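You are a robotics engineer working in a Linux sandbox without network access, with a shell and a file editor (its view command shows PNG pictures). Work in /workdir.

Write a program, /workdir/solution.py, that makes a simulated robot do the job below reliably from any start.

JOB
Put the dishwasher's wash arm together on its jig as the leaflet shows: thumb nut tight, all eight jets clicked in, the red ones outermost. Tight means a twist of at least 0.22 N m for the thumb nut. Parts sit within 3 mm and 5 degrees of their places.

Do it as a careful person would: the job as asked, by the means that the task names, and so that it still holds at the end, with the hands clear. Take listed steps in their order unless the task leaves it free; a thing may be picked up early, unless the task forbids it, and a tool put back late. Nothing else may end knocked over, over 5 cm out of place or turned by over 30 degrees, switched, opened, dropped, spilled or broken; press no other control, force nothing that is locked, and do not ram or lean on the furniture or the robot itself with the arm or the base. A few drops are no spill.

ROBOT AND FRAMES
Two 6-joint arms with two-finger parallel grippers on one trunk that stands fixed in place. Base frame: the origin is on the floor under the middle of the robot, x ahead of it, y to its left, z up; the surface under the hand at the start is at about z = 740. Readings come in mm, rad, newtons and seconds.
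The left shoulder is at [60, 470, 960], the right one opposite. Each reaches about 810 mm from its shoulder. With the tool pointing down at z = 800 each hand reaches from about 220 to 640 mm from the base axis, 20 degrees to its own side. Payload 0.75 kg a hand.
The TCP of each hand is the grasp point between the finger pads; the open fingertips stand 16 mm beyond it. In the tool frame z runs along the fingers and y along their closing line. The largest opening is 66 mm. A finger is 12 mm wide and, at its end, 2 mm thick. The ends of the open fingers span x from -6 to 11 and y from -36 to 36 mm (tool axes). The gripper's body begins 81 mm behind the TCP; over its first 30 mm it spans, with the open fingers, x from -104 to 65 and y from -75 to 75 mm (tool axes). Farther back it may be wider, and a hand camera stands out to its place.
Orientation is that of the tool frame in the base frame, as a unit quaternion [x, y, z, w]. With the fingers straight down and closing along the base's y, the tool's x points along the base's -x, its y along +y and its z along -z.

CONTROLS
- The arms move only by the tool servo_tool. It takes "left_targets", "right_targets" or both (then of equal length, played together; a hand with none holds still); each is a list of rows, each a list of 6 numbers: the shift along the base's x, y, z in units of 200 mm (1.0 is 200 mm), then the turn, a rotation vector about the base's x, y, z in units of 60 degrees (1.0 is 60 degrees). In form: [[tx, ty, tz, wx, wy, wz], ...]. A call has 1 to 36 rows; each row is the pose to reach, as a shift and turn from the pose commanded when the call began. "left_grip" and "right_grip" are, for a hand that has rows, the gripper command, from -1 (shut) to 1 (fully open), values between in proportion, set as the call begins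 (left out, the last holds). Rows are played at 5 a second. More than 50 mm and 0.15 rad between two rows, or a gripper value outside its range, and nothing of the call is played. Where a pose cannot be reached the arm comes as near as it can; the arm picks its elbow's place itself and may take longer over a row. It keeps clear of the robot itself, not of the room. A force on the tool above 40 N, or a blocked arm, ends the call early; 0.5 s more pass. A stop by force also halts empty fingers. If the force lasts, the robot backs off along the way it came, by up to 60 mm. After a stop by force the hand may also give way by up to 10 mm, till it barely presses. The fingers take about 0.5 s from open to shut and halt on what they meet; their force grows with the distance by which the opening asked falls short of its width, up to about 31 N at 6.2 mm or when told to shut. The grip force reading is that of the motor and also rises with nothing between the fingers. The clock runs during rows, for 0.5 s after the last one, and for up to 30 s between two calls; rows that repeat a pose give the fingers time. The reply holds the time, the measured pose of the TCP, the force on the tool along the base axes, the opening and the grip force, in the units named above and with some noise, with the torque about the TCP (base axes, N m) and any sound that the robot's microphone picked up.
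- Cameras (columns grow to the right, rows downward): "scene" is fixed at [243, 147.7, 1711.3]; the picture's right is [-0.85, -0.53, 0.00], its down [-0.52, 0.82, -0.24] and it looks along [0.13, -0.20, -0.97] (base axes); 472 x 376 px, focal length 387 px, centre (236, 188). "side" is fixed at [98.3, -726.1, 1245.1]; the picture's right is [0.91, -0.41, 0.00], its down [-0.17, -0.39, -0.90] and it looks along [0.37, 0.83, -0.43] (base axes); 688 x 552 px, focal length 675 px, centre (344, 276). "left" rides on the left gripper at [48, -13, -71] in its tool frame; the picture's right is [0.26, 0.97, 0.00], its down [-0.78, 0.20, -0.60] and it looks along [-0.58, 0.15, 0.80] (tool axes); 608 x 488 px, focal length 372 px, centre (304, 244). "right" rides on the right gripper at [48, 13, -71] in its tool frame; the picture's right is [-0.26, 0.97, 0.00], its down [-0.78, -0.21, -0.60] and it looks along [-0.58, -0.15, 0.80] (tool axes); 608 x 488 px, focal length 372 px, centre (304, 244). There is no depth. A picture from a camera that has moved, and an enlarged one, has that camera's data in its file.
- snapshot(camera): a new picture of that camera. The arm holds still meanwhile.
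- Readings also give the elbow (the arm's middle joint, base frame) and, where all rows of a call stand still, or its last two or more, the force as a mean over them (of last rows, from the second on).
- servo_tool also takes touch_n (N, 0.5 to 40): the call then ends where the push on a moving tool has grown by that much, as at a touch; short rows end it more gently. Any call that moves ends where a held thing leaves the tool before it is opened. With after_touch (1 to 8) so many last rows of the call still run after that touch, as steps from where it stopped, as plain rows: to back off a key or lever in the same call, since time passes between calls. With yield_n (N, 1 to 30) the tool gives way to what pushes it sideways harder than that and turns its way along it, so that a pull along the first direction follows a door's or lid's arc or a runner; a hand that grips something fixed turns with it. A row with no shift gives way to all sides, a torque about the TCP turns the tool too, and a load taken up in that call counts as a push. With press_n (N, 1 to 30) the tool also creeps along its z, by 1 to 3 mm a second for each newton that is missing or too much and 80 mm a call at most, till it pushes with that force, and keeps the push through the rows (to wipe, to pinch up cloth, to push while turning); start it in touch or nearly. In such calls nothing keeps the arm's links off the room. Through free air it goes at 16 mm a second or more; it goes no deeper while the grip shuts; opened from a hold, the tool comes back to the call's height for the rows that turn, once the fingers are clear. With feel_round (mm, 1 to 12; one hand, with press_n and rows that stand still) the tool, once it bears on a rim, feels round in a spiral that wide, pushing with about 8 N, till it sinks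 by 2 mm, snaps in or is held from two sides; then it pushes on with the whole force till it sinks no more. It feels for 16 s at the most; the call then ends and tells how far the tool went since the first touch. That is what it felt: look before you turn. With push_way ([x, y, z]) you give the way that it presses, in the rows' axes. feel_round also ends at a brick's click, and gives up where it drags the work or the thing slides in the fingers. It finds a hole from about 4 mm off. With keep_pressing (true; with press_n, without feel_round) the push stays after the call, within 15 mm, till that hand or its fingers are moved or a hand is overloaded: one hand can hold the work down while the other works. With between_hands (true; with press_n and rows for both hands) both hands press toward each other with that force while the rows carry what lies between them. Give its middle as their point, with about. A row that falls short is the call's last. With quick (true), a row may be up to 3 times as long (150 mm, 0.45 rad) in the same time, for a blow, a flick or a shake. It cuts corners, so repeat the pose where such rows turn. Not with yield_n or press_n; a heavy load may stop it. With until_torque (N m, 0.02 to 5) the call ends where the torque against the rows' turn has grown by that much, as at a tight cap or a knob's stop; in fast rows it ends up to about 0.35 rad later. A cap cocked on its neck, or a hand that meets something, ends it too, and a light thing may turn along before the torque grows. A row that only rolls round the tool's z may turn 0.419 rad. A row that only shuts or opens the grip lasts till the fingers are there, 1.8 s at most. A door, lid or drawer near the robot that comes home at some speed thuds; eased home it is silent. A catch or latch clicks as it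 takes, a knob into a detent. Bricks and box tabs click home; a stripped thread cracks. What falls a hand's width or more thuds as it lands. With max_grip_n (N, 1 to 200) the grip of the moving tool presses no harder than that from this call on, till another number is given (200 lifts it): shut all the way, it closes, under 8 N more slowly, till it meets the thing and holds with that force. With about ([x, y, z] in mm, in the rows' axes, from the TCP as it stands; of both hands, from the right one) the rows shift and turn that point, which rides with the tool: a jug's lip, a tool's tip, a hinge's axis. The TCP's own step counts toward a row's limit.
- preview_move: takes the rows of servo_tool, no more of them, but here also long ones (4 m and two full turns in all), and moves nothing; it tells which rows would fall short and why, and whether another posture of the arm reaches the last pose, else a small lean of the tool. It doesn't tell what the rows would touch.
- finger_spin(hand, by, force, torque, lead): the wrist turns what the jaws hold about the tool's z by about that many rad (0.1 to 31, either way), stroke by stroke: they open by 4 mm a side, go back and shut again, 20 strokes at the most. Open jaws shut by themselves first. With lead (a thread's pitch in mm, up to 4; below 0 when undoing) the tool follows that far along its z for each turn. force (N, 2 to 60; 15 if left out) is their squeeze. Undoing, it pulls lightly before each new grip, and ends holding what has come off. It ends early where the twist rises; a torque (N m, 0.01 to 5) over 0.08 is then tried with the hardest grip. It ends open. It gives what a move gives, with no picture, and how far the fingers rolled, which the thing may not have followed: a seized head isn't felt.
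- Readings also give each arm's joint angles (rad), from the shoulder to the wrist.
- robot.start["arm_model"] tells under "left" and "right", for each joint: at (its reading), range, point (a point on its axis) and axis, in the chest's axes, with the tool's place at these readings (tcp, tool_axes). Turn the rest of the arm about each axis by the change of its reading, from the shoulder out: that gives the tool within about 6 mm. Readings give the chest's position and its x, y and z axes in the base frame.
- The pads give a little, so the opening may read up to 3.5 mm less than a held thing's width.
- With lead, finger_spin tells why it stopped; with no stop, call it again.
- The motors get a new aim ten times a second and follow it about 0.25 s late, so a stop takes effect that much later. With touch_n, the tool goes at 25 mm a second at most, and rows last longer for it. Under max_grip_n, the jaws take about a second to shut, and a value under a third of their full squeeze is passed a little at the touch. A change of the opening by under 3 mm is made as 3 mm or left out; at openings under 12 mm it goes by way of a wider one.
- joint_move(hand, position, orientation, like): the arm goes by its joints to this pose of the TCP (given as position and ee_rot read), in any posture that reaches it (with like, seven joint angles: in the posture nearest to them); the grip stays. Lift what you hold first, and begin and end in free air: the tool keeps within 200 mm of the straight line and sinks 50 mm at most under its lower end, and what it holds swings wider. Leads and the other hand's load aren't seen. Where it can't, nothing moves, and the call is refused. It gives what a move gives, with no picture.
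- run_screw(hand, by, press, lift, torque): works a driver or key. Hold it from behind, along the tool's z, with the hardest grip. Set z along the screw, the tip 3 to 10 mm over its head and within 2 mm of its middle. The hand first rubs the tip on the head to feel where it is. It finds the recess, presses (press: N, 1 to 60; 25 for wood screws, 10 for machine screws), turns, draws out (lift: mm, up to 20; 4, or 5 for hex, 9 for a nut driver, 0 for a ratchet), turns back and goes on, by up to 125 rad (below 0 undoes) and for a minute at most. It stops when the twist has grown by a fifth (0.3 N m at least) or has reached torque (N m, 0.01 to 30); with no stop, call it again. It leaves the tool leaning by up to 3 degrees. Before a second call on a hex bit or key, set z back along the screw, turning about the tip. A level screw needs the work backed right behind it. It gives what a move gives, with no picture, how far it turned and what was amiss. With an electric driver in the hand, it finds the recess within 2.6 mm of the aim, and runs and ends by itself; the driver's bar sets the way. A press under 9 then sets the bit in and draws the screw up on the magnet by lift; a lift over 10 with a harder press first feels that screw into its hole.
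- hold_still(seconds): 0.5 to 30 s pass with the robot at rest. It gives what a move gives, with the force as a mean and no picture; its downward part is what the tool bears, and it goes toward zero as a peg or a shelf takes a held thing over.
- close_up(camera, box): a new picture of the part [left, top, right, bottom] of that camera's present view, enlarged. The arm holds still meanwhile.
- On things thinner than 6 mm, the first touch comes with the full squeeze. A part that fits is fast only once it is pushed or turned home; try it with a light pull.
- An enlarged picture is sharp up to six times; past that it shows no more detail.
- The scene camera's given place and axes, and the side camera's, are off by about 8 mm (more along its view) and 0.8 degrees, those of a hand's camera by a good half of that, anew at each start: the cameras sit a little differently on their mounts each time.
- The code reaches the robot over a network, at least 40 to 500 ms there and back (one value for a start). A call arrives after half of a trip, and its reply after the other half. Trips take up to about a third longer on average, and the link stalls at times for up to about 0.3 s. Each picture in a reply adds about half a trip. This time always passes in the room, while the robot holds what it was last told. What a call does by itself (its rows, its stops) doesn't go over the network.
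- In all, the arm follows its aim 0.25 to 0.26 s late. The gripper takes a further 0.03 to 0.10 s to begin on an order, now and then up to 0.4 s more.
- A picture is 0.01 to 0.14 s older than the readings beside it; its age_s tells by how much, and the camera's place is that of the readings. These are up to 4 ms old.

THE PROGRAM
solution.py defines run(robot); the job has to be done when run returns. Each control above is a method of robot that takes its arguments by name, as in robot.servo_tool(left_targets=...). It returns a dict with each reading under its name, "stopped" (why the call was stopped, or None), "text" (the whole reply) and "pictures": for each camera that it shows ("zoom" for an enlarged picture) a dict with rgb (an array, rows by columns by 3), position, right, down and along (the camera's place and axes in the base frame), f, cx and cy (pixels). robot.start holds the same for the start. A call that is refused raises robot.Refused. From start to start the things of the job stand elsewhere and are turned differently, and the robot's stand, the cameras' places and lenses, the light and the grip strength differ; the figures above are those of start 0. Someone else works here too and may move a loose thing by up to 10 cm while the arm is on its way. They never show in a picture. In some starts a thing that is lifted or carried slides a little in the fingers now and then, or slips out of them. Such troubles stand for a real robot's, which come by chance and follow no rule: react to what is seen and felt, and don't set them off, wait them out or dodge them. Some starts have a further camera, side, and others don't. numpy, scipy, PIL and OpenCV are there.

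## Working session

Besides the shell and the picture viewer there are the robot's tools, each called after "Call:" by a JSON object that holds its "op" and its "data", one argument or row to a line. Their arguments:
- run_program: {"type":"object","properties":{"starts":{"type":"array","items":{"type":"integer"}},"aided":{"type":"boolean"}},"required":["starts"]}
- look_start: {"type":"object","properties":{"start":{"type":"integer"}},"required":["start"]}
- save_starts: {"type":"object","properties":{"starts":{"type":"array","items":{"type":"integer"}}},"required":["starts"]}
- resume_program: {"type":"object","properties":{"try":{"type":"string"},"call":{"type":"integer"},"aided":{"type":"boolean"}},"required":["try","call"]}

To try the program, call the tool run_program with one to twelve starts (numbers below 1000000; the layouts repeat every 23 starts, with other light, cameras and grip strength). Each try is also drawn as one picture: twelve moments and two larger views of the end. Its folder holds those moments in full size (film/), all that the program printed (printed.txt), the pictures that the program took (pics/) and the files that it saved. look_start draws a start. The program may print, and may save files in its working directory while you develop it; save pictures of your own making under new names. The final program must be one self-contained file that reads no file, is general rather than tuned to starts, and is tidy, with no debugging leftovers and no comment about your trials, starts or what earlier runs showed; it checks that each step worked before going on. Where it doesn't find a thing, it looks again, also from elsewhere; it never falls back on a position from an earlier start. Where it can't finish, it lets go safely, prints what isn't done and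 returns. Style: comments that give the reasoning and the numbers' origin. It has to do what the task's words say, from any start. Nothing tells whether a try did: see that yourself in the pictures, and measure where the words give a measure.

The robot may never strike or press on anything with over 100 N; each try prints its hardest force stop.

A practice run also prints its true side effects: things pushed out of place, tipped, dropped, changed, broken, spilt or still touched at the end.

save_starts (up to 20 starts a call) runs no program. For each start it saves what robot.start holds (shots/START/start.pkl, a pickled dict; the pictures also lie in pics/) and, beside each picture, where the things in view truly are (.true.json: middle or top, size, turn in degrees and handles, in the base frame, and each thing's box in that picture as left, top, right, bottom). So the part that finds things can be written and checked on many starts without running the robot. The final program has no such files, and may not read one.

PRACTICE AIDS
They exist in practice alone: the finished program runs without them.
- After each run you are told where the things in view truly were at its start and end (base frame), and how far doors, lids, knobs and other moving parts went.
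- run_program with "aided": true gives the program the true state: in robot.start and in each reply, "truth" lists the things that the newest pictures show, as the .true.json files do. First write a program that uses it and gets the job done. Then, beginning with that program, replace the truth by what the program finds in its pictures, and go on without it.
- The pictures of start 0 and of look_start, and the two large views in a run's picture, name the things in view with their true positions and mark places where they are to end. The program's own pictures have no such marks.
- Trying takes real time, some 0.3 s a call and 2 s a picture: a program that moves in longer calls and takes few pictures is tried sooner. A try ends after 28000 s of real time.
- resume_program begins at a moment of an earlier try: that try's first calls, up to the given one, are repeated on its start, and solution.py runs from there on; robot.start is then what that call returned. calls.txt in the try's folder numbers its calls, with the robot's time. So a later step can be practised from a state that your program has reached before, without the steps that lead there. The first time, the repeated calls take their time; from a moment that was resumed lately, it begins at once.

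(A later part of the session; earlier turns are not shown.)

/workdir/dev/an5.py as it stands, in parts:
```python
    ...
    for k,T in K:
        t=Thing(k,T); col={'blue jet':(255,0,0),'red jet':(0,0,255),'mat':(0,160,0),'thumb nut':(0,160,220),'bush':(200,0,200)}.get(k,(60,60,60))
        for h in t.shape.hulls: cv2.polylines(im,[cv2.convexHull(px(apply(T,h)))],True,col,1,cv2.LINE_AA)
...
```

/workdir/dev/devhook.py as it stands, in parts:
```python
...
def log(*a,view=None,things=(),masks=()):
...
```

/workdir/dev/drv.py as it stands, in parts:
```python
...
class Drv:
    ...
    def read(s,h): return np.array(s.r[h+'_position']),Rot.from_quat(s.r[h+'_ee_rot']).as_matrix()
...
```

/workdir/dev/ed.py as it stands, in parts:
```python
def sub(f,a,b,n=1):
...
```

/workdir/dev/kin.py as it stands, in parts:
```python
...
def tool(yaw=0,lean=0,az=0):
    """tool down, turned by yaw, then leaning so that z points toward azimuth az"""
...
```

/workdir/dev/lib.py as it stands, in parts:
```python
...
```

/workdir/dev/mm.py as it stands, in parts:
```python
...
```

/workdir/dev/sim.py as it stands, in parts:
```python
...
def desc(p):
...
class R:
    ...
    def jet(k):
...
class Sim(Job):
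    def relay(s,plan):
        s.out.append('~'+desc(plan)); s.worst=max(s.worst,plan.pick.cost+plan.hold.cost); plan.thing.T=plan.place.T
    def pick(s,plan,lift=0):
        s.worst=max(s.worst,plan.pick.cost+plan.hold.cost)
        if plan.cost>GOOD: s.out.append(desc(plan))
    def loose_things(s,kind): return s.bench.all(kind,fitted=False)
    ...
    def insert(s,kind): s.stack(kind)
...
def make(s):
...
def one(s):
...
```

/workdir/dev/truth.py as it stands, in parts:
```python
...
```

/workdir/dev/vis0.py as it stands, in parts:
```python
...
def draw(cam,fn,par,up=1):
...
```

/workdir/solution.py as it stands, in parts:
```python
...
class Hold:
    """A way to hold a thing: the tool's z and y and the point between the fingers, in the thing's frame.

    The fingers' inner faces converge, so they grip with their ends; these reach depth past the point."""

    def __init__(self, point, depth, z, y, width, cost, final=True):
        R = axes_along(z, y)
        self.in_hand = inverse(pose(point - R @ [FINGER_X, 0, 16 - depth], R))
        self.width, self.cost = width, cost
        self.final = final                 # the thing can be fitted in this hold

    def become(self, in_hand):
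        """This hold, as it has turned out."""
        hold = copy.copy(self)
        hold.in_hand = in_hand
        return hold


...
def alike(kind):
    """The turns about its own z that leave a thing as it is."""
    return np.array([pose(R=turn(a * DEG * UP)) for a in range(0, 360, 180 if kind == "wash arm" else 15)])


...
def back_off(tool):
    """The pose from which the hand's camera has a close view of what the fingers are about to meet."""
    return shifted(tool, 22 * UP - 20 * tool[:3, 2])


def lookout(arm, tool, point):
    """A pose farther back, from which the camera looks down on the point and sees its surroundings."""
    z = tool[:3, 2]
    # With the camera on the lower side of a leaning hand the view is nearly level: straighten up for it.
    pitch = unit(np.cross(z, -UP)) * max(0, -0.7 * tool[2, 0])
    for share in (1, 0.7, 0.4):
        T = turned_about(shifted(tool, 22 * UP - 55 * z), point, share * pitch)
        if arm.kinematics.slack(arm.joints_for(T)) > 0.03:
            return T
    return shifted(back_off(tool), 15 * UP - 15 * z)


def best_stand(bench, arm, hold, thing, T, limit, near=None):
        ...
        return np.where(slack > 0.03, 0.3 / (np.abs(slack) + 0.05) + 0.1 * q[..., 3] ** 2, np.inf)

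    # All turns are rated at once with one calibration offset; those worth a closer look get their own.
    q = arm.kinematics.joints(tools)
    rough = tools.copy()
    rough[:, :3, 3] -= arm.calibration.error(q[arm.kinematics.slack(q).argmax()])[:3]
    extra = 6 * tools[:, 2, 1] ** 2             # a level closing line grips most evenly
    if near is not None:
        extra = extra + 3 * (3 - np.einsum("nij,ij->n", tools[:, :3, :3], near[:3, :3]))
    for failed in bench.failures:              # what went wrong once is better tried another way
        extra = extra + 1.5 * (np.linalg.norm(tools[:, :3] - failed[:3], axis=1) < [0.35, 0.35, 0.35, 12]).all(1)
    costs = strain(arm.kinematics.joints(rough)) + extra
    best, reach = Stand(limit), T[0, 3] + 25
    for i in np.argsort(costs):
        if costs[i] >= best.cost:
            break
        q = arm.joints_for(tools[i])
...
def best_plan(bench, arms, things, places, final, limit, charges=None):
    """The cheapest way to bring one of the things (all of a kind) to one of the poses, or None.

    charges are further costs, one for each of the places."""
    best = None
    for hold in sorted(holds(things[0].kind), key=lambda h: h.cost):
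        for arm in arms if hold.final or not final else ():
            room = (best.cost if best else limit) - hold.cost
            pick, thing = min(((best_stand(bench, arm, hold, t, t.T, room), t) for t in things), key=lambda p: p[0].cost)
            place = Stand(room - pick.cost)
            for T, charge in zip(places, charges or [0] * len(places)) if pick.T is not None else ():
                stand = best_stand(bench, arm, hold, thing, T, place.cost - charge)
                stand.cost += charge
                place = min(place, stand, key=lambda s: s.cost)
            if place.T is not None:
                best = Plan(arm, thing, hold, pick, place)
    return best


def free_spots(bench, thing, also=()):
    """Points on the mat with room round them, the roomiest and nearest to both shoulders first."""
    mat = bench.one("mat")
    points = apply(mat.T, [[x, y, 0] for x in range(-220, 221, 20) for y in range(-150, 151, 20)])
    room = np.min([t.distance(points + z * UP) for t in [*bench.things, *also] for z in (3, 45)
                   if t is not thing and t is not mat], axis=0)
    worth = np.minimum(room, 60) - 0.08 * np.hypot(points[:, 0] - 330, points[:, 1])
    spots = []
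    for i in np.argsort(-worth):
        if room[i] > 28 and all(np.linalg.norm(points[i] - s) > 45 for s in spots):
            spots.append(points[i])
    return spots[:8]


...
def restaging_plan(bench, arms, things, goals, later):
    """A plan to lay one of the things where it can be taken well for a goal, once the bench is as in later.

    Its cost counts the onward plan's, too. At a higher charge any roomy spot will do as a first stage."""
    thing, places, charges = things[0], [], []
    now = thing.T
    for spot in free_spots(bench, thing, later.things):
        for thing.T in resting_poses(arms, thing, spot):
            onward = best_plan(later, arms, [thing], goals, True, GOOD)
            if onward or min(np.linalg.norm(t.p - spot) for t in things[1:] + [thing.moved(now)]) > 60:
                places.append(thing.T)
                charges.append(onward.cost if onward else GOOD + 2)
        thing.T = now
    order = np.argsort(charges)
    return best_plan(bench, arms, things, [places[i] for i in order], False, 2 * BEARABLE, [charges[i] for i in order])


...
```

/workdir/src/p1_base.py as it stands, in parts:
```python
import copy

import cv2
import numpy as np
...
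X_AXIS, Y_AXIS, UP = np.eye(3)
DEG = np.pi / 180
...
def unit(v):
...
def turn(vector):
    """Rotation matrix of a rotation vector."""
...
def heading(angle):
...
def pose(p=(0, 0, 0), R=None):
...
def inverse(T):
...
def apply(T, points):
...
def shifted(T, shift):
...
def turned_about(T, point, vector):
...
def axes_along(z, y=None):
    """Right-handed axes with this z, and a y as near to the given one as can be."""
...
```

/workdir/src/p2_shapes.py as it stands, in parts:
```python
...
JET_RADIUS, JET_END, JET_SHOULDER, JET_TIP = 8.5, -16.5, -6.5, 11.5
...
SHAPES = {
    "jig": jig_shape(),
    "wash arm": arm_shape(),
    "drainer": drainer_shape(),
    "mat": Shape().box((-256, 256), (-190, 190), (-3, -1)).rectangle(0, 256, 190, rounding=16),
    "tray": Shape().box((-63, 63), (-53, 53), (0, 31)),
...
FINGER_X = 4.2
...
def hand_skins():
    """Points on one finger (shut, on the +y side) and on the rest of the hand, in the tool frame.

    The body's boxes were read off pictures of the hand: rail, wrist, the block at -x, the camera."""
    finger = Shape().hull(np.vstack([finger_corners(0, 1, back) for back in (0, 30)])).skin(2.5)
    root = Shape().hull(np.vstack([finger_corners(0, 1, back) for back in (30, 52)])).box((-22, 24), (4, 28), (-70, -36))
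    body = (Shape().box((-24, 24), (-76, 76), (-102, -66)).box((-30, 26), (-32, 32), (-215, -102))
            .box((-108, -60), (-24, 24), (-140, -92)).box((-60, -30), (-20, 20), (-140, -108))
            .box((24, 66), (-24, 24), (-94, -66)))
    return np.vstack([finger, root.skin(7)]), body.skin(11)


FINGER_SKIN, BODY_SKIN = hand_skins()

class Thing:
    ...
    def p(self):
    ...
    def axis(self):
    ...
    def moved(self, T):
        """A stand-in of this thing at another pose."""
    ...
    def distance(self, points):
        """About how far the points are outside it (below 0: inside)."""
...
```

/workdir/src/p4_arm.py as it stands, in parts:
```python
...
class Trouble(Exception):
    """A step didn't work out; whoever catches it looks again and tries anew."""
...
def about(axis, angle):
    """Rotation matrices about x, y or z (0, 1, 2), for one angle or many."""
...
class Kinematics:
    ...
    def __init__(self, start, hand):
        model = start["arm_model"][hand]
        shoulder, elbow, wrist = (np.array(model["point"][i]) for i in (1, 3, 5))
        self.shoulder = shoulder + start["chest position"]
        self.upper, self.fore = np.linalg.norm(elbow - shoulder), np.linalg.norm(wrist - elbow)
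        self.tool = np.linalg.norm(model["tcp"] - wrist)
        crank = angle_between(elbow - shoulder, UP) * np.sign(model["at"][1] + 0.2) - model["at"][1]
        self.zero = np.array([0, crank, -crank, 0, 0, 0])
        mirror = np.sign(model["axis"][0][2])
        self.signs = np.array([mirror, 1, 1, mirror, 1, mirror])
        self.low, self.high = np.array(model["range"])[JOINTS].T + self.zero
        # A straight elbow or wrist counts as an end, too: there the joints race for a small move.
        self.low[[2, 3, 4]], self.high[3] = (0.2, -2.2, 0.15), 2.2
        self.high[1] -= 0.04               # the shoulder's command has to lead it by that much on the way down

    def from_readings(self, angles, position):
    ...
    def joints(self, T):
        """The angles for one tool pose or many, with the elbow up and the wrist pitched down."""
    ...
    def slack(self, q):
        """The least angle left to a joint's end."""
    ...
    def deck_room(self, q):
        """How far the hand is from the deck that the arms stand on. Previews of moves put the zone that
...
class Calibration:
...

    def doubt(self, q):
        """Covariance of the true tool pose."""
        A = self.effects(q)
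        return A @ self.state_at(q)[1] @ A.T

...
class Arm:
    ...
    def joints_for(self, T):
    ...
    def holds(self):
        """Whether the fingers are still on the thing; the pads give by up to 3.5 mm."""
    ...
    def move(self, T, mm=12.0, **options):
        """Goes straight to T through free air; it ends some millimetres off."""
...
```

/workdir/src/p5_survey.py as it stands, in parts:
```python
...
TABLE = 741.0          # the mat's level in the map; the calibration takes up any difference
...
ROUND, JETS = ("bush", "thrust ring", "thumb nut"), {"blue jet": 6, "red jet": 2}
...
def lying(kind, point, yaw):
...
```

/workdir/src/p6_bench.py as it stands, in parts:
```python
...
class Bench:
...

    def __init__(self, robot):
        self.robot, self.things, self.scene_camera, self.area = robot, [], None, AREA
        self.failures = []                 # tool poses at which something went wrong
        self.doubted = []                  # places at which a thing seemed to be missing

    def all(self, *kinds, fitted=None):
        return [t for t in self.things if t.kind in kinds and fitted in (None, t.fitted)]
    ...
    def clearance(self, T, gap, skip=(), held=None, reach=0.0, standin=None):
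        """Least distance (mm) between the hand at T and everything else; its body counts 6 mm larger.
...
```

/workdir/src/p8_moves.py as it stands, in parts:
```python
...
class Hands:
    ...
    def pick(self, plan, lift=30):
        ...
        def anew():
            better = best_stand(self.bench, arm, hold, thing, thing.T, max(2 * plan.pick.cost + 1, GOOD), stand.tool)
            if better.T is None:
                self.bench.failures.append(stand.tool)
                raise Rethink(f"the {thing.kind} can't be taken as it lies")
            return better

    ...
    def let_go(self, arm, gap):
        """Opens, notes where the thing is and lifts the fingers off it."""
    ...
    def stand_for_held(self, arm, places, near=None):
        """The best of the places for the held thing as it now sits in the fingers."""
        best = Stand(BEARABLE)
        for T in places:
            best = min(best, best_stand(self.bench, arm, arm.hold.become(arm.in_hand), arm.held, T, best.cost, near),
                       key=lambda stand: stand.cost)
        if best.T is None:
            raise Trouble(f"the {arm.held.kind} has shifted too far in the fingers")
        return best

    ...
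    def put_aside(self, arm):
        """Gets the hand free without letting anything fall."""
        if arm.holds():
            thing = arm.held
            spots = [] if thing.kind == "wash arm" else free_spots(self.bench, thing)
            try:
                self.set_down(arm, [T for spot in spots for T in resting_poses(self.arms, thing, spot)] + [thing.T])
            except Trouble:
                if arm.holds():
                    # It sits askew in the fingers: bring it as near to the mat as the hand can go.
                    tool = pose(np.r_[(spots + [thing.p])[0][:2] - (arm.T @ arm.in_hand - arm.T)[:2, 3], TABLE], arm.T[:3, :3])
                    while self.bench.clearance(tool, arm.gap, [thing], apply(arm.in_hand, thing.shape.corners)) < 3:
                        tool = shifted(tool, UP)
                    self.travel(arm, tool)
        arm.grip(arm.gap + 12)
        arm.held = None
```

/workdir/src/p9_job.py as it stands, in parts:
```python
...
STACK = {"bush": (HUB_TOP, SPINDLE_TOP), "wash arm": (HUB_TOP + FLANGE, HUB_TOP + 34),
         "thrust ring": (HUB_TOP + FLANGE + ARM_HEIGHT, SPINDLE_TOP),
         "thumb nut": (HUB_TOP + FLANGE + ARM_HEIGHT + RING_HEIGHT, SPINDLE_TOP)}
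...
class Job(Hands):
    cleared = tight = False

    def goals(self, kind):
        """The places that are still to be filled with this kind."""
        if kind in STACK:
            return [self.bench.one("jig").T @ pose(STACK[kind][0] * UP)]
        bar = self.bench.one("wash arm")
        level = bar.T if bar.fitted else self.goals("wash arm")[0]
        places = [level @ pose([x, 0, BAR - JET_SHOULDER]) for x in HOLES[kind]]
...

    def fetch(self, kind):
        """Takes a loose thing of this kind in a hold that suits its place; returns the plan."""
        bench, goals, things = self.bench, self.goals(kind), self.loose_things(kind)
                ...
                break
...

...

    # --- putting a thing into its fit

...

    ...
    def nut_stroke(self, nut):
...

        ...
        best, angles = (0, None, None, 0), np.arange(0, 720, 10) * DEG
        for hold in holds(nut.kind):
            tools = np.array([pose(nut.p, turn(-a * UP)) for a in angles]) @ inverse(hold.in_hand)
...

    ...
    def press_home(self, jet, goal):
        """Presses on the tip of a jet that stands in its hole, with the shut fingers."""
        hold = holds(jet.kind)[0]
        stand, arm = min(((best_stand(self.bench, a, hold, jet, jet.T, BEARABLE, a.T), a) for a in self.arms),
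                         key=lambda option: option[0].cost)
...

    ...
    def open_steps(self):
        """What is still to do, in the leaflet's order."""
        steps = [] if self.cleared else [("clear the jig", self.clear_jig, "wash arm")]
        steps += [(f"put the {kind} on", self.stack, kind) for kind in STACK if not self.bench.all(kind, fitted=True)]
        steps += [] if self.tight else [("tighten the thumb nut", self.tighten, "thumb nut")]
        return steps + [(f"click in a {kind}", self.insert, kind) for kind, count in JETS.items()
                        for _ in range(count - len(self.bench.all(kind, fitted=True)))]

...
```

```bash
cd /workdir; export OMP_NUM_THREADS=1 OPENBLAS_NUM_THREADS=1; cat > dev/diag.py <<'E'
import sys; sys.path.insert(0,'/workdir/dev')
from sim import *
def slanted(lean): return np.array([np.sin(lean * DEG), 0, -np.cos(lean * DEG)])
def dense(H,bench,t):
    res={}
    for name,pt,width,az in(('head',0,17,90),('stem',-12,9 if 'blue' in t.kind else 12,90),('ends',-2.5,28,0)):
      for skew in(0,-20,20):
        best=None
        yaw=np.arctan2(t.axis[1],t.axis[0])+(az+skew)*DEG
        for tilt in(0,-8,8,-15,15) if name!='ends' else (0,):
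          y=heading(yaw)*np.cos(tilt*DEG)+UP*np.sin(tilt*DEG)
          z0=unit(-UP+y*y[2])
          for lean in range(-56,57,4):
            for s in(-1,1):
              R=axes_along(turn(lean*DEG*y)@z0,s*y); tool=pose(t.p+pt*t.axis-R@[FINGER_X,0,13],R)
              for a in H.arms:
                if a.kinematics.slack(a.kinematics.joints(tool))<-.15: continue
                sl=a.kinematics.slack(a.joints_for(tool))
                if sl<.02: continue
                for side in(5,2.5):
                  room=bench.clearance(tool,width+2*side+abs(skew)*.2,[t],reach=t.p[0]+25,standin=t)
                  c=.3/(sl+.05)+3/max(room,1e-3)**1.5
                  if best is None or c<best[0]: best=(c,a.hand[0],tilt,lean,round(tool[2,0],1),side,round(sl,2),round(room,1))
        if best and best[0]<100: print('    ',name,skew,'cost %.1f'%best[0],*best[1:])
for s,rel in eval(sys.argv[1]):
    H=make(s); B=H.bench; j=B.one('jig').p
    t=min(B.all(*JETS),key=lambda t:np.linalg.norm(t.p[:2]-j[:2]-rel))
    print(s,t.p,t.axis,'now'); dense(H,B,t)
    B.one('wash arm').T=H.goals('wash arm')[0]; print('  bar on'); dense(H,B,t)
E
time python dev/diag.py '[(1,(153,-100)),(4,(-73,76)),(5,(180,-14)),(6,(181,96)),(11,(64,80))]'
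```

```text
1 [635.11  33.4  749.5 ] [-0.91 -0.41  0.02] now
     ends 20 cost 4.0 l 0 40 -0.6 5 0.03 5.2
  bar on
     ends 20 cost 2.5 l 0 48 -0.7 5 0.08 5.9
4 [346.56   1.89 749.53] [0.26 0.97 0.02] now
     ends 20 cost 2.4 l 0 12 0.2 2.5 0.18 2.0
  bar on
     ends 20 cost 2.4 l 0 12 0.2 2.5 0.18 2.0
5 [710.68 113.21 749.46] [ 0.98 -0.09 -0.15] now
     stem 0 cost 89.7 l -15 -40 -0.6 5 0.03 0.1
     stem -20 cost 4.9 l 0 -40 0.6 5 0.03 2.1
  bar on
     head -20 cost 4.5 l 0 -52 -0.8 5 0.02 5.0
     stem 0 cost 3.4 l -15 -48 -0.7 5 0.06 2.5
     stem -20 cost 3.4 l 8 -52 -0.8 5 0.06 2.5
6 [696.51 204.98 749.51] [ 0.98 -0.18 -0.01] now
     head 0 cost 3.1 l 0 -40 -0.6 5 0.06 5.0
     head -20 cost 2.4 l 0 -40 0.6 5 0.09 5.1
     head 20 cost 8.7 l -8 -44 -0.7 5 0.03 0.7
     stem 0 cost 3.8 l 0 -48 -0.7 5 0.13 1.3
     stem -20 cost 9.1 l 8 -40 -0.6 5 0.13 0.5
     stem 20 cost 7.7 l -8 -48 -0.7 5 0.09 0.7
  bar on
     head 0 cost 2.2 l 0 -52 -0.8 5 0.11 5.0
     head -20 cost 2.3 l 0 -44 -0.7 5 0.1 5.1
     head 20 cost 4.0 l -8 -48 -0.7 2.5 0.04 2.5
     stem 0 cost 3.8 l 0 -48 -0.7 5 0.13 1.3
     stem -20 cost 8.7 l 8 -44 -0.7 5 0.09 0.6
     stem 20 cost 7.5 l 0 -52 -0.8 5 0.04 0.8
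11 [540.12   9.82 749.45] [ 0.87 -0.49 -0.02] now
     head 0 cost 1.5 l 0 -32 0.5 5 0.21 4.9
     head -20 cost 2.4 l 0 -24 -0.4 2.5 0.12 2.9
     head 20 cost 1.8 l -8 -28 0.5 5 0.17 3.4
     stem 0 cost 1.9 l -8 -32 -0.5 5 0.25 2.2
     stem -20 cost 3.1 l 8 -20 -0.3 5 0.13 1.6
     stem 20 cost 2.1 l -8 -36 0.6 5 0.24 1.9
  bar on
     head 0 cost 5.8 l -15 -16 0.3 5 0.02 1.4
     head 20 cost 3.1 l -15 -16 0.3 2.5 0.12 1.8
     stem 0 cost 41.4 l -15 -12 0.2 2.5 0.02 0.2
     stem 20 cost 3.1 l -15 -12 -0.2 5 0.09 2.1
real	1m1.287s
user	0m50.056s
sys	0m0.324s
```

```bash
cd /workdir; rm -rf src_bak5; cp -r src src_bak6
cat > src/p7_plan.py <<'E'
# ---------------------------------------------------------------- choosing how to hold and where to go

GOOD, BEARABLE = 4.5, 16.0             # costs of plans: one to take as it is, the worst to take at all


class Hold:
    """A way to hold a thing: the tool's z and y and the point between the fingers, in the thing's frame.

    The fingers' inner faces converge, so they grip with their ends; these reach depth past the point.
    width is the least that they close to on it, span what they have to pass on the way down."""

    def __init__(self, point, depth, z, y, width, cost, final=True, span=None):
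        R = axes_along(z, y)
        self.in_hand = inverse(pose(point - R @ [FINGER_X, 0, 16 - depth], R))
        self.width, self.span, self.cost = width, span or width, cost
        self.final = final                 # the thing can be fitted in this hold

    def become(self, in_hand):
        """This hold, as it has turned out."""
        hold = copy.copy(self)
        hold.in_hand = in_hand
        return hold


def slanted(lean):
    return np.array([np.sin(lean * DEG), 0, -np.cos(lean * DEG)])


def jet_holds(kind):
    """A lying jet taken at 45 degrees from its tip's side stands upright once the hand leans 45 degrees the
    other way. The other holds only serve to lay it out for that: round the head, end to end, or askew where
    there is no other way. Leaning by 52 degrees, the hand's camera just clears the bench."""
    found = [Hold(2 * UP, 2.5, slanted(45), -Y_AXIS, 2 * JET_RADIUS, 0.0)]
    skin = SHAPES[kind].skin(2)
    for skew, cost in ((0, 0), (90, 2), (20, 3), (-20, 3), (70, 3.5), (-70, 3.5), (45, 4), (-45, 4)):
        R = turn(skew * DEG * X_AXIS)
        across = skin[np.abs(skin @ R[:, 2]) < 9] @ R[:, 1]
        middle, span = R[:, 1] * (across.max() + across.min()) / 2, np.ptp(across)
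        found += [Hold(middle, 3, R @ slanted(90 + lean), s * R[:, 1], 2 * JET_RADIUS, cost + abs(lean) / 90, False, span)
                  for lean in (0, 15, -15, 30, -30, 40, -40, 46, -46, 52, -52) for s in (-1, 1)]
    return found


def round_holds(height, width, turns=(0,)):
    """Holds on an upright cylinder, from above or leaning."""
    return [Hold(height * UP, 3 - lean / 30, R @ slanted(lean), s * R @ Y_AXIS, width, (lean / 35) ** 2)
            for lean in range(0, 56, 5) for s in (-1, 1) for R in [turn(a * DEG * UP) for a in turns]]


HOLDS = {"bush": round_holds(19, 18), "thrust ring": round_holds(7.5, 32), "thumb nut": round_holds(13.5, 34),
         "wash arm": round_holds(25, 31.6, range(0, 180, 15)), **{kind: jet_holds(kind) for kind in JETS}}
# Near one of its ends the wash arm can't be lifted, but drawn along.
DRAWING_HOLDS = [Hold(np.array([x, 0, 12]), 3, slanted(lean), s * Y_AXIS, 32, (lean / 35) ** 2, False)
                 for x in (110, 155) for lean in range(-50, 51, 10) for s in (-1, 1)]


def alike(kind):
    """The turns about its own z that leave a thing as it is."""
    return np.array([pose(R=about(2, a * DEG)) for a in range(0, 360, 180 if kind == "wash arm" else 15)])


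class Stand:
    """Where a thing is taken or set down: its pose T, the tool's pose, the opening to come or go with
    and the room that the hand has there."""

    def __init__(self, cost=np.inf, T=None, tool=None, gap=None, room=0.0):
        self.cost, self.T, self.tool, self.gap, self.room = cost, T, tool, gap, room


def back_off(tool):
    """The pose from which the hand's camera has a close view of what the fingers are about to meet."""
    return shifted(tool, 22 * UP - 20 * tool[:3, 2])


def lookout(arm, tool, point):
    """A pose farther back, from which the camera looks down on the point and sees its surroundings."""
    z = tool[:3, 2]
    # With the camera on the lower side of a leaning hand the view is nearly level: straighten up for it.
    pitch = unit(np.cross(z, -UP)) * max(0, -0.7 * tool[2, 0])
    for share in (1, 0.7, 0.4, 0):
        T = turned_about(shifted(tool, 22 * UP - 55 * z), point, share * pitch)
        q = arm.joints_for(T)
        if arm.kinematics.slack(q) > 0.03 and arm.kinematics.deck_room(q) > 0:
            return T
    return shifted(back_off(tool), 20 * UP)


def best_stand(bench, arm, hold, thing, places, limit, near=None, charges=0.0):
    """The best way for this arm to have the thing at one of these poses in this hold, if it costs under limit.

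    near is a tool pose from which it shouldn't turn far; charges are further costs, one for each place."""
    turns = alike(thing.kind)
    poses = (np.array(places)[:, None] @ turns).reshape(-1, 4, 4)
    tools = poses @ inverse(hold.in_hand)
    q = arm.calibration.rough_joints(tools)
    slack = arm.kinematics.slack(q)
    # Near a joint's end there is no room for corrections; a rolled forearm yields to the side;
    # a level closing line grips most evenly.
    costs = (0.3 / (np.abs(slack) + 0.05) + 0.1 * q[:, 3] ** 2 + 6 * tools[:, 2, 1] ** 2
             + np.repeat(np.broadcast_to(charges, len(places)), len(turns)))
    costs[(slack < 0.03) | ((tools[:, 2, :3] @ BODY_CORNERS.T).min(1) + tools[:, 2, 3] < TABLE + 6)] = np.inf
    if near is not None:
        costs += 3 * (3 - np.einsum("nij,ij->n", tools[:, :3, :3], near[:3, :3]))
    for failed in bench.failures:              # what went wrong once is better tried another way
        costs += 1.5 * (np.linalg.norm(tools[:, :3] - failed[:3], axis=1) < [0.35, 0.35, 0.35, 12]).all(1)
    best = Stand(limit)
    for i in np.argsort(costs):
        if costs[i] >= best.cost:
            break
        costs[i] += 12 / max(arm.kinematics.deck_room(q[i]), 1e-3) ** 1.2
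        for side in (7, 4.5, 2.5) if costs[i] < best.cost else ():
            gap, reach = hold.span + 2 * side, poses[i, 0, 3] + 25
            room = bench.clearance(tools[i], gap, [thing], reach=reach, standin=thing.moved(poses[i]))
            cost = costs[i] + 3 / max(room, 1e-3) ** 1.5
            if cost < best.cost and all(bench.clearance(way, gap, [thing], reach=reach) > min(room, 1)
                                        for way in (shifted(tools[i], 12 * UP), back_off(tools[i]))):
                best = Stand(cost, poses[i], tools[i], gap, room)
            if room > side - 1.5 or room < -6:
                break
    return best if best.T is not None else Stand()


class Plan:
    def __init__(self, arm, thing, hold, pick, place):
        self.arm, self.thing, self.hold, self.pick, self.place = arm, thing, hold, pick, place
        self.cost = hold.cost + pick.cost + place.cost


def best_plan(bench, arms, things, places, final, limit, charges=0.0):
    """The cheapest way to bring one of the things (all of a kind) to one of the poses, or None.

    With no places it is the cheapest way to take one."""
    best = None
    for hold in sorted(HOLDS[things[0].kind], key=lambda h: h.cost):
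        for arm in arms if hold.final or not final else ():
            room = (best.cost if best else limit) - hold.cost - np.min(charges)
            if room < 0.2:
                return best
            pick, thing = min(((best_stand(bench, arm, hold, t, [t.T], room), t) for t in things), key=lambda p: p[0].cost)
            if pick.T is not None:
                room += np.min(charges) - pick.cost
                place = best_stand(bench, arm, hold, thing, places, room, charges=charges) if places else Stand(0.0)
                if place.cost < room:
                    best = Plan(arm, thing, hold, pick, place)
    return best


def free_spots(bench, thing, also=()):
    """Points on the mat with room round them, the roomiest and nearest to both shoulders first."""
    mat = bench.one("mat")
    points = apply(mat.T, [[x, y, 0] for x in range(-220, 221, 20) for y in range(-150, 151, 20)])
    room = np.min([t.distance(points + z * UP) for t in [*bench.things, *also] for z in (3, 45)
                   if t is not thing and t is not mat], axis=0)
    shoulder = np.hypot(points[:, 0] - 60, np.abs(points[:, 1]) - 470)
    # From 330 to 560 mm off a shoulder the hand can point straight down as well as lean.
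    worth = np.minimum(room, 55) - 0.3 * np.maximum(np.abs(shoulder - 445) - 115, 0) - 0.3 * np.maximum(320 - points[:, 0], 0)
    spots = []
    for i in np.argsort(-worth):
        if room[i] > 28 and all(np.linalg.norm(points[i] - s) > 45 for s in spots):
            spots.append(points[i])
    return spots[:10]


def resting_poses(thing, spot):
    """Ways for the thing to rest at this spot."""
    if thing.kind not in JETS:
        return [pose(spot)]
    return [lying(thing.kind, spot + JET_RADIUS * UP, yaw * DEG).T for yaw in range(0, 360, 30)]


def restaging_plan(bench, arms, things, goals, later):
    """A plan to lay one of the things where it can be taken well for a goal, once the bench is as in later.

    Its cost counts the onward plan's, too. At a higher charge any roomy spot will do as a first stage."""
    thing, places, charges = things[0], [], []
    now = thing.T
    for spot in free_spots(bench, thing, later.things):
        for thing.T in resting_poses(thing, spot):
            onward = best_plan(later, arms, [thing], goals, True, GOOD)
            if onward or min(np.linalg.norm(t.p - spot) for t in things[1:] + [thing.moved(now)]) > 60:
                places.append(thing.T)
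                charges.append(onward.cost if onward else GOOD + 2)
        thing.T = now
    return best_plan(bench, arms, things, places, False, 2 * BEARABLE, charges) if places else None


def drawing_plan(bench, arms, bar, goals):
    """A plan to draw the wash arm along its length, to where its boss can be taken."""
    best, now, others = None, bar.T, [t for t in bench.things if t is not bar and t.kind != "mat"]
    for way in (-1, 1):
        for length in (50, 90, 130, 170):
            bar.T = now @ pose(way * length * X_AXIS)
            skin = apply(bar.T, bar.shape.skin(8))
            if min(t.distance(skin).min() for t in others) < 4 or bench.one("mat").distance(bar.p - 2 * UP) > 0:
                break
            onward, drawn, bar.T = best_plan(bench, arms, [bar], goals, True, BEARABLE), bar.T, now
            for hold, arm in itertools.product(DRAWING_HOLDS if onward else (), arms):
                pick = best_stand(bench, arm, hold, bar, [now], BEARABLE)
                if pick.T is not None:
                    tool = shifted(pick.tool, (drawn - now)[:3, 3])
                    plan = Plan(arm, bar, hold, pick, Stand(onward.cost + length / 100, drawn, tool, pick.gap))
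                    if (not best or plan.cost < best.cost) and arm.kinematics.slack(arm.joints_for(tool)) > 0.03 and all(
                            bench.clearance(shifted(tool, share * (now - drawn)[:3, 3]), pick.gap, [bar], reach=bar.p[0] + 25) > 3
                            for share in np.linspace(0, 1, 8)):
                        best = plan
    bar.T = now
    return best
E
python - <<'E'
import sys; sys.path.insert(0,'dev')
from ed import *
sub('p1_base','import copy\n','import copy\nimport itertools\n')
sub('p2_shapes','''    return np.vstack([finger, root.skin(7)]), body.skin(11)


FINGER_SKIN, BODY_SKIN = hand_skins()''','''    return np.vstack([finger, root.skin(7)]), body.skin(11), body.corners


FINGER_SKIN, BODY_SKIN, BODY_CORNERS = hand_skins()''')
sub('p4_arm','''    def doubt(self, q):
        """Covariance''','''    def rough_joints(self, tools):
        """The readings at which the tool truly has these poses (many at once), good to about 2 mm."""
        joints, tool, foot, sag = np.split(self.x, [6, 11, 16, 19])[:4]
        foot = shifted(turned_about(pose(), self.kinematics.shoulder, np.r_[foot[3:], 0]), foot[:3])
        q = self.kinematics.joints(inverse(foot) @ tools @ inverse(pose(tool[:3], turn(np.r_[tool[3:], 0]))))
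        return q - joints - [0, sag[0], sag[1], 0, sag[2] / 2, 0]

    def doubt(self, q):
        """Covariance''')
E
cat dev/ed.py
```

```text
def sub(f,a,b,n=1):
    f='/workdir/src/'+f if not f.startswith('/') else f
    s=open(f).read(); assert s.count(a)>=1,(f,a); open(f,'w').write(s.replace(a,b) if n==0 else s.replace(a,b,n))
def between(f,a,b,new):
    f='/workdir/src/'+f
    s=open(f).read(); i=s.index(a); j=len(s) if b is None else s.index(b,i); open(f,'w').write(s[:i]+new+s[j:])Traceback (most recent call last):
  File "<stdin>", line 3, in <module>
  File "/workdir/dev/ed.py", line 3, in sub
    s=open(f).read(); assert s.count(a)>=1,(f,a); open(f,'w').write(s.replace(a,b) if n==0 else s.replace(a,b,n))
      ~~~~^^^
FileNotFoundError: [Errno 2] No such file or directory: '/workdir/src/p1_base'
```

```bash
cd /workdir; cat > dev/ed.py <<'E'
def _p(f): return f if f.startswith('/') else '/workdir/src/'+f+('' if f.endswith('.py') else '.py')
def sub(f,a,b,n=1):
    f=_p(f); s=open(f).read(); assert s.count(a)>=1,(f,a); open(f,'w').write(s.replace(a,b) if n==0 else s.replace(a,b,n))
def between(f,a,b,new):
    f=_p(f); s=open(f).read(); i=s.index(a); j=len(s) if b is None else s.index(b,i); open(f,'w').write(s[:i]+new+s[j:])
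E
python - <<'E'
import sys; sys.path.insert(0,'dev')
from ed import *
sub('p1_base','import copy\n','import copy\nimport itertools\n')
sub('p2_shapes','''    return np.vstack([finger, root.skin(7)]), body.skin(11)


FINGER_SKIN, BODY_SKIN = hand_skins()''','''    return np.vstack([finger, root.skin(7)]), body.skin(11), body.corners


FINGER_SKIN, BODY_SKIN, BODY_CORNERS = hand_skins()''')
sub('p4_arm','''    def doubt(self, q):
        """Covariance''','''    def rough_joints(self, tools):
        """The readings at which the tool truly has these poses (many at once), good to about 2 mm."""
        joints, tool, foot, sag = np.split(self.x, [6, 11, 16, 19])[:4]
        foot = shifted(turned_about(pose(), self.kinematics.shoulder, np.r_[foot[3:], 0]), foot[:3])
        q = self.kinematics.joints(inverse(foot) @ tools @ inverse(pose(tool[:3], turn(np.r_[tool[3:], 0]))))
        return q - joints - [0, sag[0], sag[1], 0, sag[2] / 2, 0]

    def doubt(self, q):
        """Covariance''')
between('p9_job','    def fetch(self, kind):','    # --- putting a thing into its fit','''    def draw(self, plan):
        """Draws the wash arm along the mat, its near end just off it."""
        log('detour draw', desc(plan))
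        self.pick(plan, lift=0)
        plan.arm.move(shifted(plan.arm.T, (plan.place.T - plan.pick.T)[:3, 3] + 3 * UP), 8)
        self.let_go(plan.arm, plan.pick.gap)
        plan.thing.T[:, 2], plan.thing.T[2] = pose()[:, 2], plan.pick.T[2]

    def fetch(self, kind):
        """Takes a loose thing of this kind in a hold that suits its place; returns the plan."""
        bench, goals, things = self.bench, self.goals(kind), self.loose_things(kind)
        for detours_left in (2, 1, 0):
            plan = best_plan(bench, self.arms, things, goals, True, BEARABLE)
            if not detours_left or plan and plan.cost < GOOD + 3 * (kind == "wash arm"):
                break
            detour = (drawing_plan(bench, self.arms, things[0], goals) if kind == "wash arm"
                      else restaging_plan(bench, self.arms, things, goals, bench))
            if not detour or plan and plan.cost < detour.cost:
                break
            (self.draw if kind == "wash arm" else self.relay)(detour)
        if not plan:
            raise Trouble(f"no {kind} can be taken as it lies")
        log('plan', desc(plan))
        self.pick(plan)
        return plan

    def make_room(self, before):
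        """Lays aside the parts that the assembly, as it grows, would make hard to take.

        The job can go on without it, so after five attempts it counts as done."""
        self.clearings[before] += 1
        bench, finished, next_up = self.bench, copy.copy(self.bench), copy.copy(self.bench)
        finished.things = ([t for t in bench.things if t.fitted or t.kind not in HOLDS]
                           + [Thing(kind, goal) for kind in HOLDS for goal in self.goals(kind)])
        next_up.things = [t for t in bench.things if t.kind != "wash arm"] + [Thing("wash arm", self.goals("wash arm")[0])]
        for _ in range(10):
            plans = filter(None, [best_plan(bench, self.arms, [thing], [], False, BEARABLE)
                                  for thing in bench.all(*JETS, "thrust ring", "thumb nut", fitted=False)])
            due = [plan.thing for plan in sorted(plans, key=lambda plan: plan.cost)
                   if not best_plan(finished, self.arms, [plan.thing], [], False, max(2.8, plan.cost + 1))]
            detour = next(filter(None, (restaging_plan(bench, self.arms, [t], self.goals(t.kind), next_up) for t in due)), None)
            if not detour:
                break
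            self.relay(detour)
        self.clearings[before] = 5

''')
sub('p9_job','''    cleared = tight = False
''','''    def __init__(self, robot):
        super().__init__(robot)
        self.tight = False
        # Room is made before these two parts: at first, and once the wash arm no longer lies in the way.
        self.clearings = {"bush": 0, "thrust ring": 0}
''')
between('p9_job','''        steps = [] if self.cleared''','''        steps += [] if self.tight''','''        steps = []
        for kind in STACK:
            steps += [("make room", self.make_room, kind)] * (self.clearings.get(kind, 5) < 5)
            steps += [(f"put the {kind} on", self.stack, kind)] * (not self.bench.all(kind, fitted=True))
''')
sub('p9_job','for hold in holds(nut.kind):','for hold in HOLDS[nut.kind]:')
sub('p9_job','hold = holds(jet.kind)[0]','hold = HOLDS[jet.kind][0]')
sub('p9_job','best_stand(self.bench, a, hold, jet, jet.T, BEARABLE, a.T)','best_stand(self.bench, a, hold, jet, [jet.T], BEARABLE, a.T)')
sub('p8_moves','best_stand(self.bench, arm, hold, thing, thing.T, max','best_stand(self.bench, arm, hold, thing, [thing.T], max')
between('p8_moves','''        best = Stand(BEARABLE)
        for T in places:''','''        if best.T is None:''','''        best = best_stand(self.bench, arm, arm.hold.become(arm.in_hand), arm.held, places, BEARABLE, near)
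''')
sub('p8_moves','resting_poses(self.arms, thing, spot)','resting_poses(thing, spot)')
sub('/workdir/dev/sim.py','''    def pick(s''','''    def draw(s,plan): s.out.append('~DRAW'+desc(plan)); plan.thing.T=plan.place.T
    def pick(s''')
E
export OMP_NUM_THREADS=1 OPENBLAS_NUM_THREADS=1; sed -i 's/Pool(4)/Pool(2)/' dev/sim.py; time python dev/sim.py 'range(12)' -v
```

```text
0 ok worst 4.0 t97 detours 7 ~blu[454, -157]r[6.8: h2.0 2.0 l14>2.8 l0] ~blu[427, 89]l[6.7: h0.4 1.3 l38>5.0 l40] ~blu[250, 122]l[8.3: h2.0 0.8 l30>5.5 l45] ~red[464, 130]l[7.0: h0.4 2.0 l41>4.6 l40]
1 ok worst 6.7 t62 detours 7 ~blu[635, 33]l[10.4: h4.0 2.6 l45>3.7 l20]
2 ok worst 5.2 t95 detours 8 ~blu[475, 61]l[11.4: h0.2 5.0 l19>6.2 l21]
3 ok worst 3.7 t44 detours 4 was[631, 86]l[5.5: h1.0 2.7 l35>1.8 l35]
4 ok worst 5.8 t129 detours 6 ~blu[387, -83]r[8.7: h3.9 1.7 l14>3.0 l40] ~blu[347, 2]r[9.2: h3.8 2.0 l10>3.4 l16] ~red[349, 67]l[6.9: h2.0 1.3 l3>3.6 l15]
5 FAIL no red jet can be taken as it lies [[180.0, -14.0, 742]] worst 3.5 t59 detours 5
6 ok worst 3.6 t52 detours 6 ~blu[477, 238]l[6.3: h0.2 2.2 l21>3.9 l15] ~blu[697, 205]l[8.7: h0.4 3.1 l39>5.1 l40]
7 ok worst 5.2 t103 detours 7 ~blu[541, 104]l[7.1: h0.2 3.5 l17>3.4 l15] ~blu[481, 79]l[8.7: h3.8 1.4 l30>3.5 l30]
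8 FAIL no wash arm can be taken as it lies [[111.0, -25.0, 729]] worst 1.2 t14 detours 0
9 ok worst 9.3 t113 detours 8 ~red[497, 27]l[12.3: h3.3 5.9 l24>3.1 l30] was[577, 33]l[5.1: h1.3 2.7 l40>1.1 l40] ~blu[411, 37]l[6.2: h0.2 2.0 l17>4.1 l15]
10 ok worst 4.1 t54 detours 6 was[595, -9]r[6.0: h1.7 2.5 l45>1.9 l45]
11 ok worst 4.3 t93 detours 9 ~red[540, 10]l[9.2: h0.3 1.5 l28>7.4 l30] ~blu[479, -27]l[8.0: h0.2 4.1 l21>3.7 l15] was[613, -71]r[4.9: h1.0 2.4 l35>1.5 l35] ~blu[306, 199]l[8.2: h0.2 0.8 l12>7.3 l15] ~blu[511, 150]l[7.8: h2.0 1.1 l0>4.7 l45]
ok 10 of 12
real	8m14.197s
user	11m53.251s
sys	0m0.621s
```

```bash
cd /workdir; export OMP_NUM_THREADS=1 OPENBLAS_NUM_THREADS=1; python - <<'E'
import sys; sys.path.insert(0,'dev')
from ed import *
sub('p4_arm','''        self.high[1] -= 0.04               # the shoulder's command has to lead it by that much on the way down
''','')
between('p7_plan','''    found = [Hold(2 * UP, 2.5''','''def round_holds''','''    found = [Hold(2 * UP, 2.5, slanted(45), -Y_AXIS, 2 * JET_RADIUS, 0.0)]
    skin = SHAPES[kind].skin(2)
    stem = 2 * np.hypot(*skin[skin[:, 2] < JET_SHOULDER - 1, :2].T).max()
    for skew, cost in ((0, 0), (90, 2), (20, 3), (-20, 3), (70, 3.5), (-70, 3.5), (45, 4), (-45, 4)):
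        R = turn(skew * DEG * X_AXIS)
        across = skin[np.abs(skin @ R[:, 2]) < 9] @ R[:, 1]
        middle, span = R[:, 1] * (across.max() + across.min()) / 2, np.ptp(across)
        for lean, s in itertools.product((0, 15, -15, 30, -30, 40, -40, 46, -46, 52, -52), (-1, 1)):
            z, y = R @ slanted(90 + lean), s * R[:, 1]
            found.append(Hold(middle, 3, z, y, 2 * JET_RADIUS, cost + abs(lean) / 90, False, span))
            if abs(skew) < 30 and lean >= 40:      # the stem may be the only part within reach
                found.append(Hold((JET_END + 3.5) * UP, 3, z, y, stem, cost / 2 + 2.5, False, stem + abs(skew) / 4))
    return found


''')
E
cat > dev/d2.py <<'E'
import sys; sys.path.insert(0,'/workdir/dev')
from sim import *
H=make(8); B=H.bench; bar=B.one('wash arm'); goals=H.goals('wash arm'); now=bar.T
for way in(-1,1):
  for L in(50,90,130,170):
    bar.T=now@pose(way*L*X_AXIS); print(bar.p,desc(best_plan(B,H.arms,[bar],goals,True,BEARABLE)))
bar.T=now
for h in DRAWING_HOLDS:
    for a in H.arms:
        p=best_stand(B,a,h,bar,[now],BEARABLE)
        if p.T is not None: print(a.hand,'%.1f %.1f'%(h.cost,p.cost),p.tool[:3,3],p.tool[:3,2],p.room)
print(desc(drawing_plan(B,H.arms,bar,goals)))
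E
python dev/d2.py; python dev/sim.py '[5,8]' -v
```

```text
[639.95 -73.96 741.  ] was[640, -74]r[4.8: h1.0 2.3 l35>1.5 l35]
[ 642.14 -113.9   741.  ] was[642, -114]r[4.2: h0.7 1.9 l30>1.5 l30]
[ 644.34 -153.84  741.  ] was[644, -154]r[3.9: h0.7 1.6 l30>1.5 l30]
[ 646.53 -193.78  741.  ] was[647, -194]r[3.6: h0.5 1.6 l25>1.6 l25]
[634.46  25.89 741.  ] was[634, 26]l[8.2: h1.7 4.3 l45>2.3 l45]
[632.27  65.83 741.  ] was[632, 66]l[5.1: h1.0 2.5 l35>1.5 l35]
[630.07 105.77 741.  ] was[630, 106]l[4.4: h1.0 1.9 l35>1.5 l35]
[627.88 145.71 741.  ] was[628, 146]l[3.9: h1.0 1.6 l35>1.2 l35]
NONE
5 ok worst 5.6 t30 detours 6 ~red[711, 113]l[9.3: h2.5 3.1 l45>3.7 l52]
8 ok worst 5.8 t43 detours 7 was[637, -24]r[8.3: h2.0 3.8 l50>2.5 l50] stroke 1.5 ~blu[317, 270]l[7.3: h0.5 0.9 l43>5.9 l46]
ok 2 of 2
```

```bash
cd /workdir; export OMP_NUM_THREADS=1 OPENBLAS_NUM_THREADS=1; cat > dev/d3.py <<'E'
import sys; sys.path.insert(0,'/workdir/dev')
from sim import *
def f(a):
    jx,jy=a
    H=make(100); B=H.bench; Q=turn(90*DEG*UP); j=np.array([jx,jy,TABLE]); out=[]
    for dx in(85,105,125):
      for dy in(-70,-35,0,35,70,110):
        bar=Thing('wash arm',pose(j+[dx,dy,0],Q))
        B.things=[Thing('mat',pose(j-[16,0,0],Q)),Thing('jig',pose(j,Q)),Thing('drainer',pose(j+[-125,120,0],Q)),Thing('bush',pose(j+30*UP)),bar]
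        c=apply(B.things[0].T,B.things[0].shape.corners); B.area=np.column_stack([c.min(0)[:2]-[40,40],c.max(0)[:2]+[45,190]])
        d=min(np.hypot(bar.p[0]-60,bar.p[1]-470*k) for k in(-1,1))
        if d<680: out.append('   .   '); continue
        p=best_plan(B,H.arms,[bar],H.goals('wash arm'),True,BEARABLE)
        out.append('%d:%-3s'%(d,'%.0f'%p.cost if p else 'NO'))
      out.append('|')
    return a,' '.join(out)
for r in Pool(2).imap(f,[(x,y) for x in(490,530) for y in(-40,0,40,90)]): print(*r)
E
time python dev/d3.py
```

```text
(490, -40)    .       .       .    693:5      .       .    |    .       .    686:4   708:7   692:5      .    |    .    681:4   702:6   724:8   708:5   684:5   |
(490, 0)    .       .    697:5      .       .       .    |    .    689:5   712:6   689:5      .       .    | 684:5   705:6   727:8   705:6   684:5      .    |
(490, 40)    .    693:5      .       .       .       .    | 692:5   708:7   686:4      .       .       .    | 708:5   724:8   702:6   681:4      .       .    |
(490, 90) 683:5      .       .       .       .       .    | 699:6      .       .       .       .       .    | 714:7   693:5      .       .       .       .    |
(530, -40)    .    681:5   702:NO  724:11  708:6   684:5   |    .    697:5   718:7   739:NO  724:6   700:5   | 695:5   714:6   734:NO  755:NO  740:8   716:6   |
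(530, 0) 684:5   705:6   727:NO  705:6   684:5      .    | 700:5   721:8   742:NO  721:8   700:5      .    | 716:6   737:NO  758:NO  737:NO  716:6   695:5   |
(530, 40) 708:6   724:11  702:NO  681:4      .       .    | 724:6   739:NO  718:9   697:6      .       .    | 740:8   755:NO  734:NO  714:6   695:5      .    |
(530, 90) 714:9   693:5      .       .       .       .    | 730:NO  709:7   689:5      .       .       .    | 746:NO  725:10  705:6   687:5      .       .    |
real	0m10.157s
user	0m19.017s
sys	0m0.121s
```

```bash
cd /workdir; export OMP_NUM_THREADS=1 OPENBLAS_NUM_THREADS=1; (python dev/sim.py 'range(100,140)' > dev/sim.out 2>&1 &) ; sleep 5; dev/L 023_start4 | head -70 | tail -58 | grep -v ' look ' | cut -c1-170 | head -45
```

```text
 66 locate blue jet 0.79 65 []
 67 close 0.81 103
 68 r [0.53 -1.57 -14.42] [0.5 -0.8 0.8] [-0. 1. 27. -12. -54. 10.] [-1. 1. 1. -1. -1. 1.]
 68 r [0.79 -1.34 -9.45] [1.6 0.2 0.7] [-1. 1. 26. -10. -58. 8.] [-1. 1. 1. -1. -1. 1.]
 69 r [0.59 0.74 -4.9] [1.1 0. 1.5] [1. 3. 24. -10. -53. 12.] [-1. 1. 1. -1. -1. 1.]
 69 reach 3 [0.96 0.36 -0.11 0.24 0.17 -0.09]
 70 gripped 15.60 29.20
 73 #010 held blue jet [0.79] [0.05 0.99 0.62 0.42 -0.4 -0.36]
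 81 #012 held blue jet [0.75] [0.31 0.02 -0.44 -0.01 0.5 -0.18]
 81 r [-1.1 -2.6 -24.85] [0.9 0.2 1.] [-9. 13. 4. 27. -25. -26.] [1. 1. 1. 1. -1. -1.]
 82 r [0.48 -2.42 -17.89] [-3.4 3.6 0.9] [-15. 15. -13. 34. -14. -31.] [-1. 1. -1. 1. 1. -1.]
 82 r [0.05 -0.71 -14.44] [-1.4 1.9 1.6] [-13. 16. -10. 27. -21. -28.] [-1. 1. -1. 1. -1. -1.]
 83 r [-0.22 -0.32 -9.98] [-1.1 1.3 1.2] [-14. 17. -9. 29. -23. -30.] [-1. 1. -1. 1. -1. -1.]
 84 r [-0.14 -0.08 -4.41] [-0.8 1.4 2.2] [-14. 16. -9. 31. -20. -33.] [-1. 1. -1. 1. -1. -1.]
 85 r [0.03 0.05 -1.7] [-0.9 1.3 1.9] [-15. 17. -10. 33. -20. -33.] [-1. 1. -1. 1. -1. -1.]
 85 reach 6 [0.27 0.27 -0.1 0.55 0.47 0.05]
 92 clear blue jet [387. -83. 749.] r[15.8: 12.1 l32 g5 > 3.3 l30 g14]
 92 detour blue jet [387. -83. 749.] r[15.8: 12.1 l32 g5 > 3.3 l30 g14]
 104 locate blue jet 0.31 73 []
 104 #015 refound [array([0.71, -0.29, 5.63])] 1.46
 107 close 0.76 107
 108 r [1.41 0.82 -13.38] [-1.7 -2.7 2.2] [-9. 11. -21. 2. -19. -3.] [-1. 1. -1. -1. -1. 1.]
 108 r [-0.61 -1.55 -10.32] [-1.6 -1.8 2.2] [-11. 12. -19. 15. -20. -21.] [-1. 1. -1. -1. -1. 1.]
 109 r [-0.9 -2.45 -9.79] [-5.9 -4.1 7.] [-11. 21. -19. 16. -19. -22.] [-1. 1. -1. -1. -1. 1.]
 110 r [-1.01 -2.47 -9.58] [-9. -8. 15.2] [-11. 30. -19. 17. -21. -23.] [-1. 1. -1. -1. -1. 1.]
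 111 r [-1.12 -2.58 -9.41] [-12.4 -8.3 19.] [-12. 39. -19. 20. -23. -27.] [-1. 1. -1. -1. -1. 1.]
 112 r [-1.03 -2.48 -9.3] [-11.4 -10.9 23.3] [-14. 48. -18. 22. -27. -29.] [-1. 1. -1. -1. -1. 1.]
 113 r [-1.12 -2.62 -9.06] [-15.7 -13.4 27.6] [-16. 56. -19. 30. -30. -39.] [-1. 1. -1. -1. -1. 1.]
 113 r [-0.92 -2.46 -9.03] [-13.4 -14.7 31.4] [-17. 66. -17. 28. -35. -37.] [-1. 1. -1. 1. -1. -1.]
 114 TEXT servo_tool stopped in row 1 (right hand): the force on the tool passed its limit at 40 N (the readings are from after the stop); the commanded pose is now the m
 114 TROUBLE clear the jig the right arm was stopped: stopped in row 1 (right hand): the force on the tool passed its limit at 40 N (the readings are from after the stop)
 125 CHECKPOINT stock call 106 clock 149.30
 129 clear blue jet [389. -78. 758.] r[6.1: 2.2 l42 g14 > 3.4 l45 g14]
 129 detour blue jet [389. -78. 758.] r[6.1: 2.2 l42 g14 > 3.4 l45 g14]
 139 locate blue jet 0.33 67 []
 139 #018 refound [array([0.86, -0.79, -3.34])] 99.56
 139 TROUBLE clear the jig the blue jet can't be taken as it lies
 142 clear blue jet [391. -80. 755.] r[6.4: 1.4 l15 g14 > 3.1 l15 g14]
 142 detour blue jet [391. -80. 755.] r[6.4: 1.4 l15 g14 > 3.1 l15 g14]
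 151 locate blue jet 0.79 96 []
 153 close 0.84 112
 154 r [0.63 -1.96 -18.52] [-2.9 -2.5 0.7] [4. -1. 29. -45. -52. 34.] [-1. 1. -1. 1. -1. -1.]
 155 r [0.27 -2.37 -18.] [-6. -4.7 8.6] [3. 7. 30. -48. -55. 37.] [-1. 1. -1. 1. -1. -1.]
 155 r [0.39 -2.48 -17.79] [-6.6 -4.8 15.8] [2. 17. 36. -52. -58. 41.] [-1. 1. 1. 1. -1. -1.]
 155 r [0.19 -2.58 -17.59] [-11.4 -9. 23.1] [1. 26. 36. -57. -60. 44.] [-1. 1. 1. -1. -1. -1.]
```

```bash
cd /workdir; python dev/mm.py 2 0.9 runs/023_start4/o/015.jpg runs/023_start4/o/016.jpg runs/023_start4/o/018.jpg runs/023_start4/o/020.jpg; python dev/truth.py 4 | grep blue | cut -c1-120
```

```text
   blue jet [336.0, -122.0, 750.0] [17.0, 17.0, 28.0] 11.0 90 [741.0, 758.0] {}
   blue jet [342.0, -70.0, 750.0] [17.0, 17.0, 28.0] 91.0 90 [741.0, 758.0] {}
   blue jet [346.0, 14.0, 750.0] [17.0, 17.0, 28.0] -15.0 90 [739.0, 761.0] {}
   blue jet [389.0, -71.0, 756.0] [17.0, 17.0, 28.0] 46.0 90 [746.0, 766.0] {}
   blue jet [294.0, -158.0, 750.0] [17.0, 17.0, 28.0] -86.0 90 [741.0, 758.0] {}
   blue jet [451.0, 104.0, 750.0] [17.0, 17.0, 28.0] 159.0 90 [741.0, 758.0] {}
```

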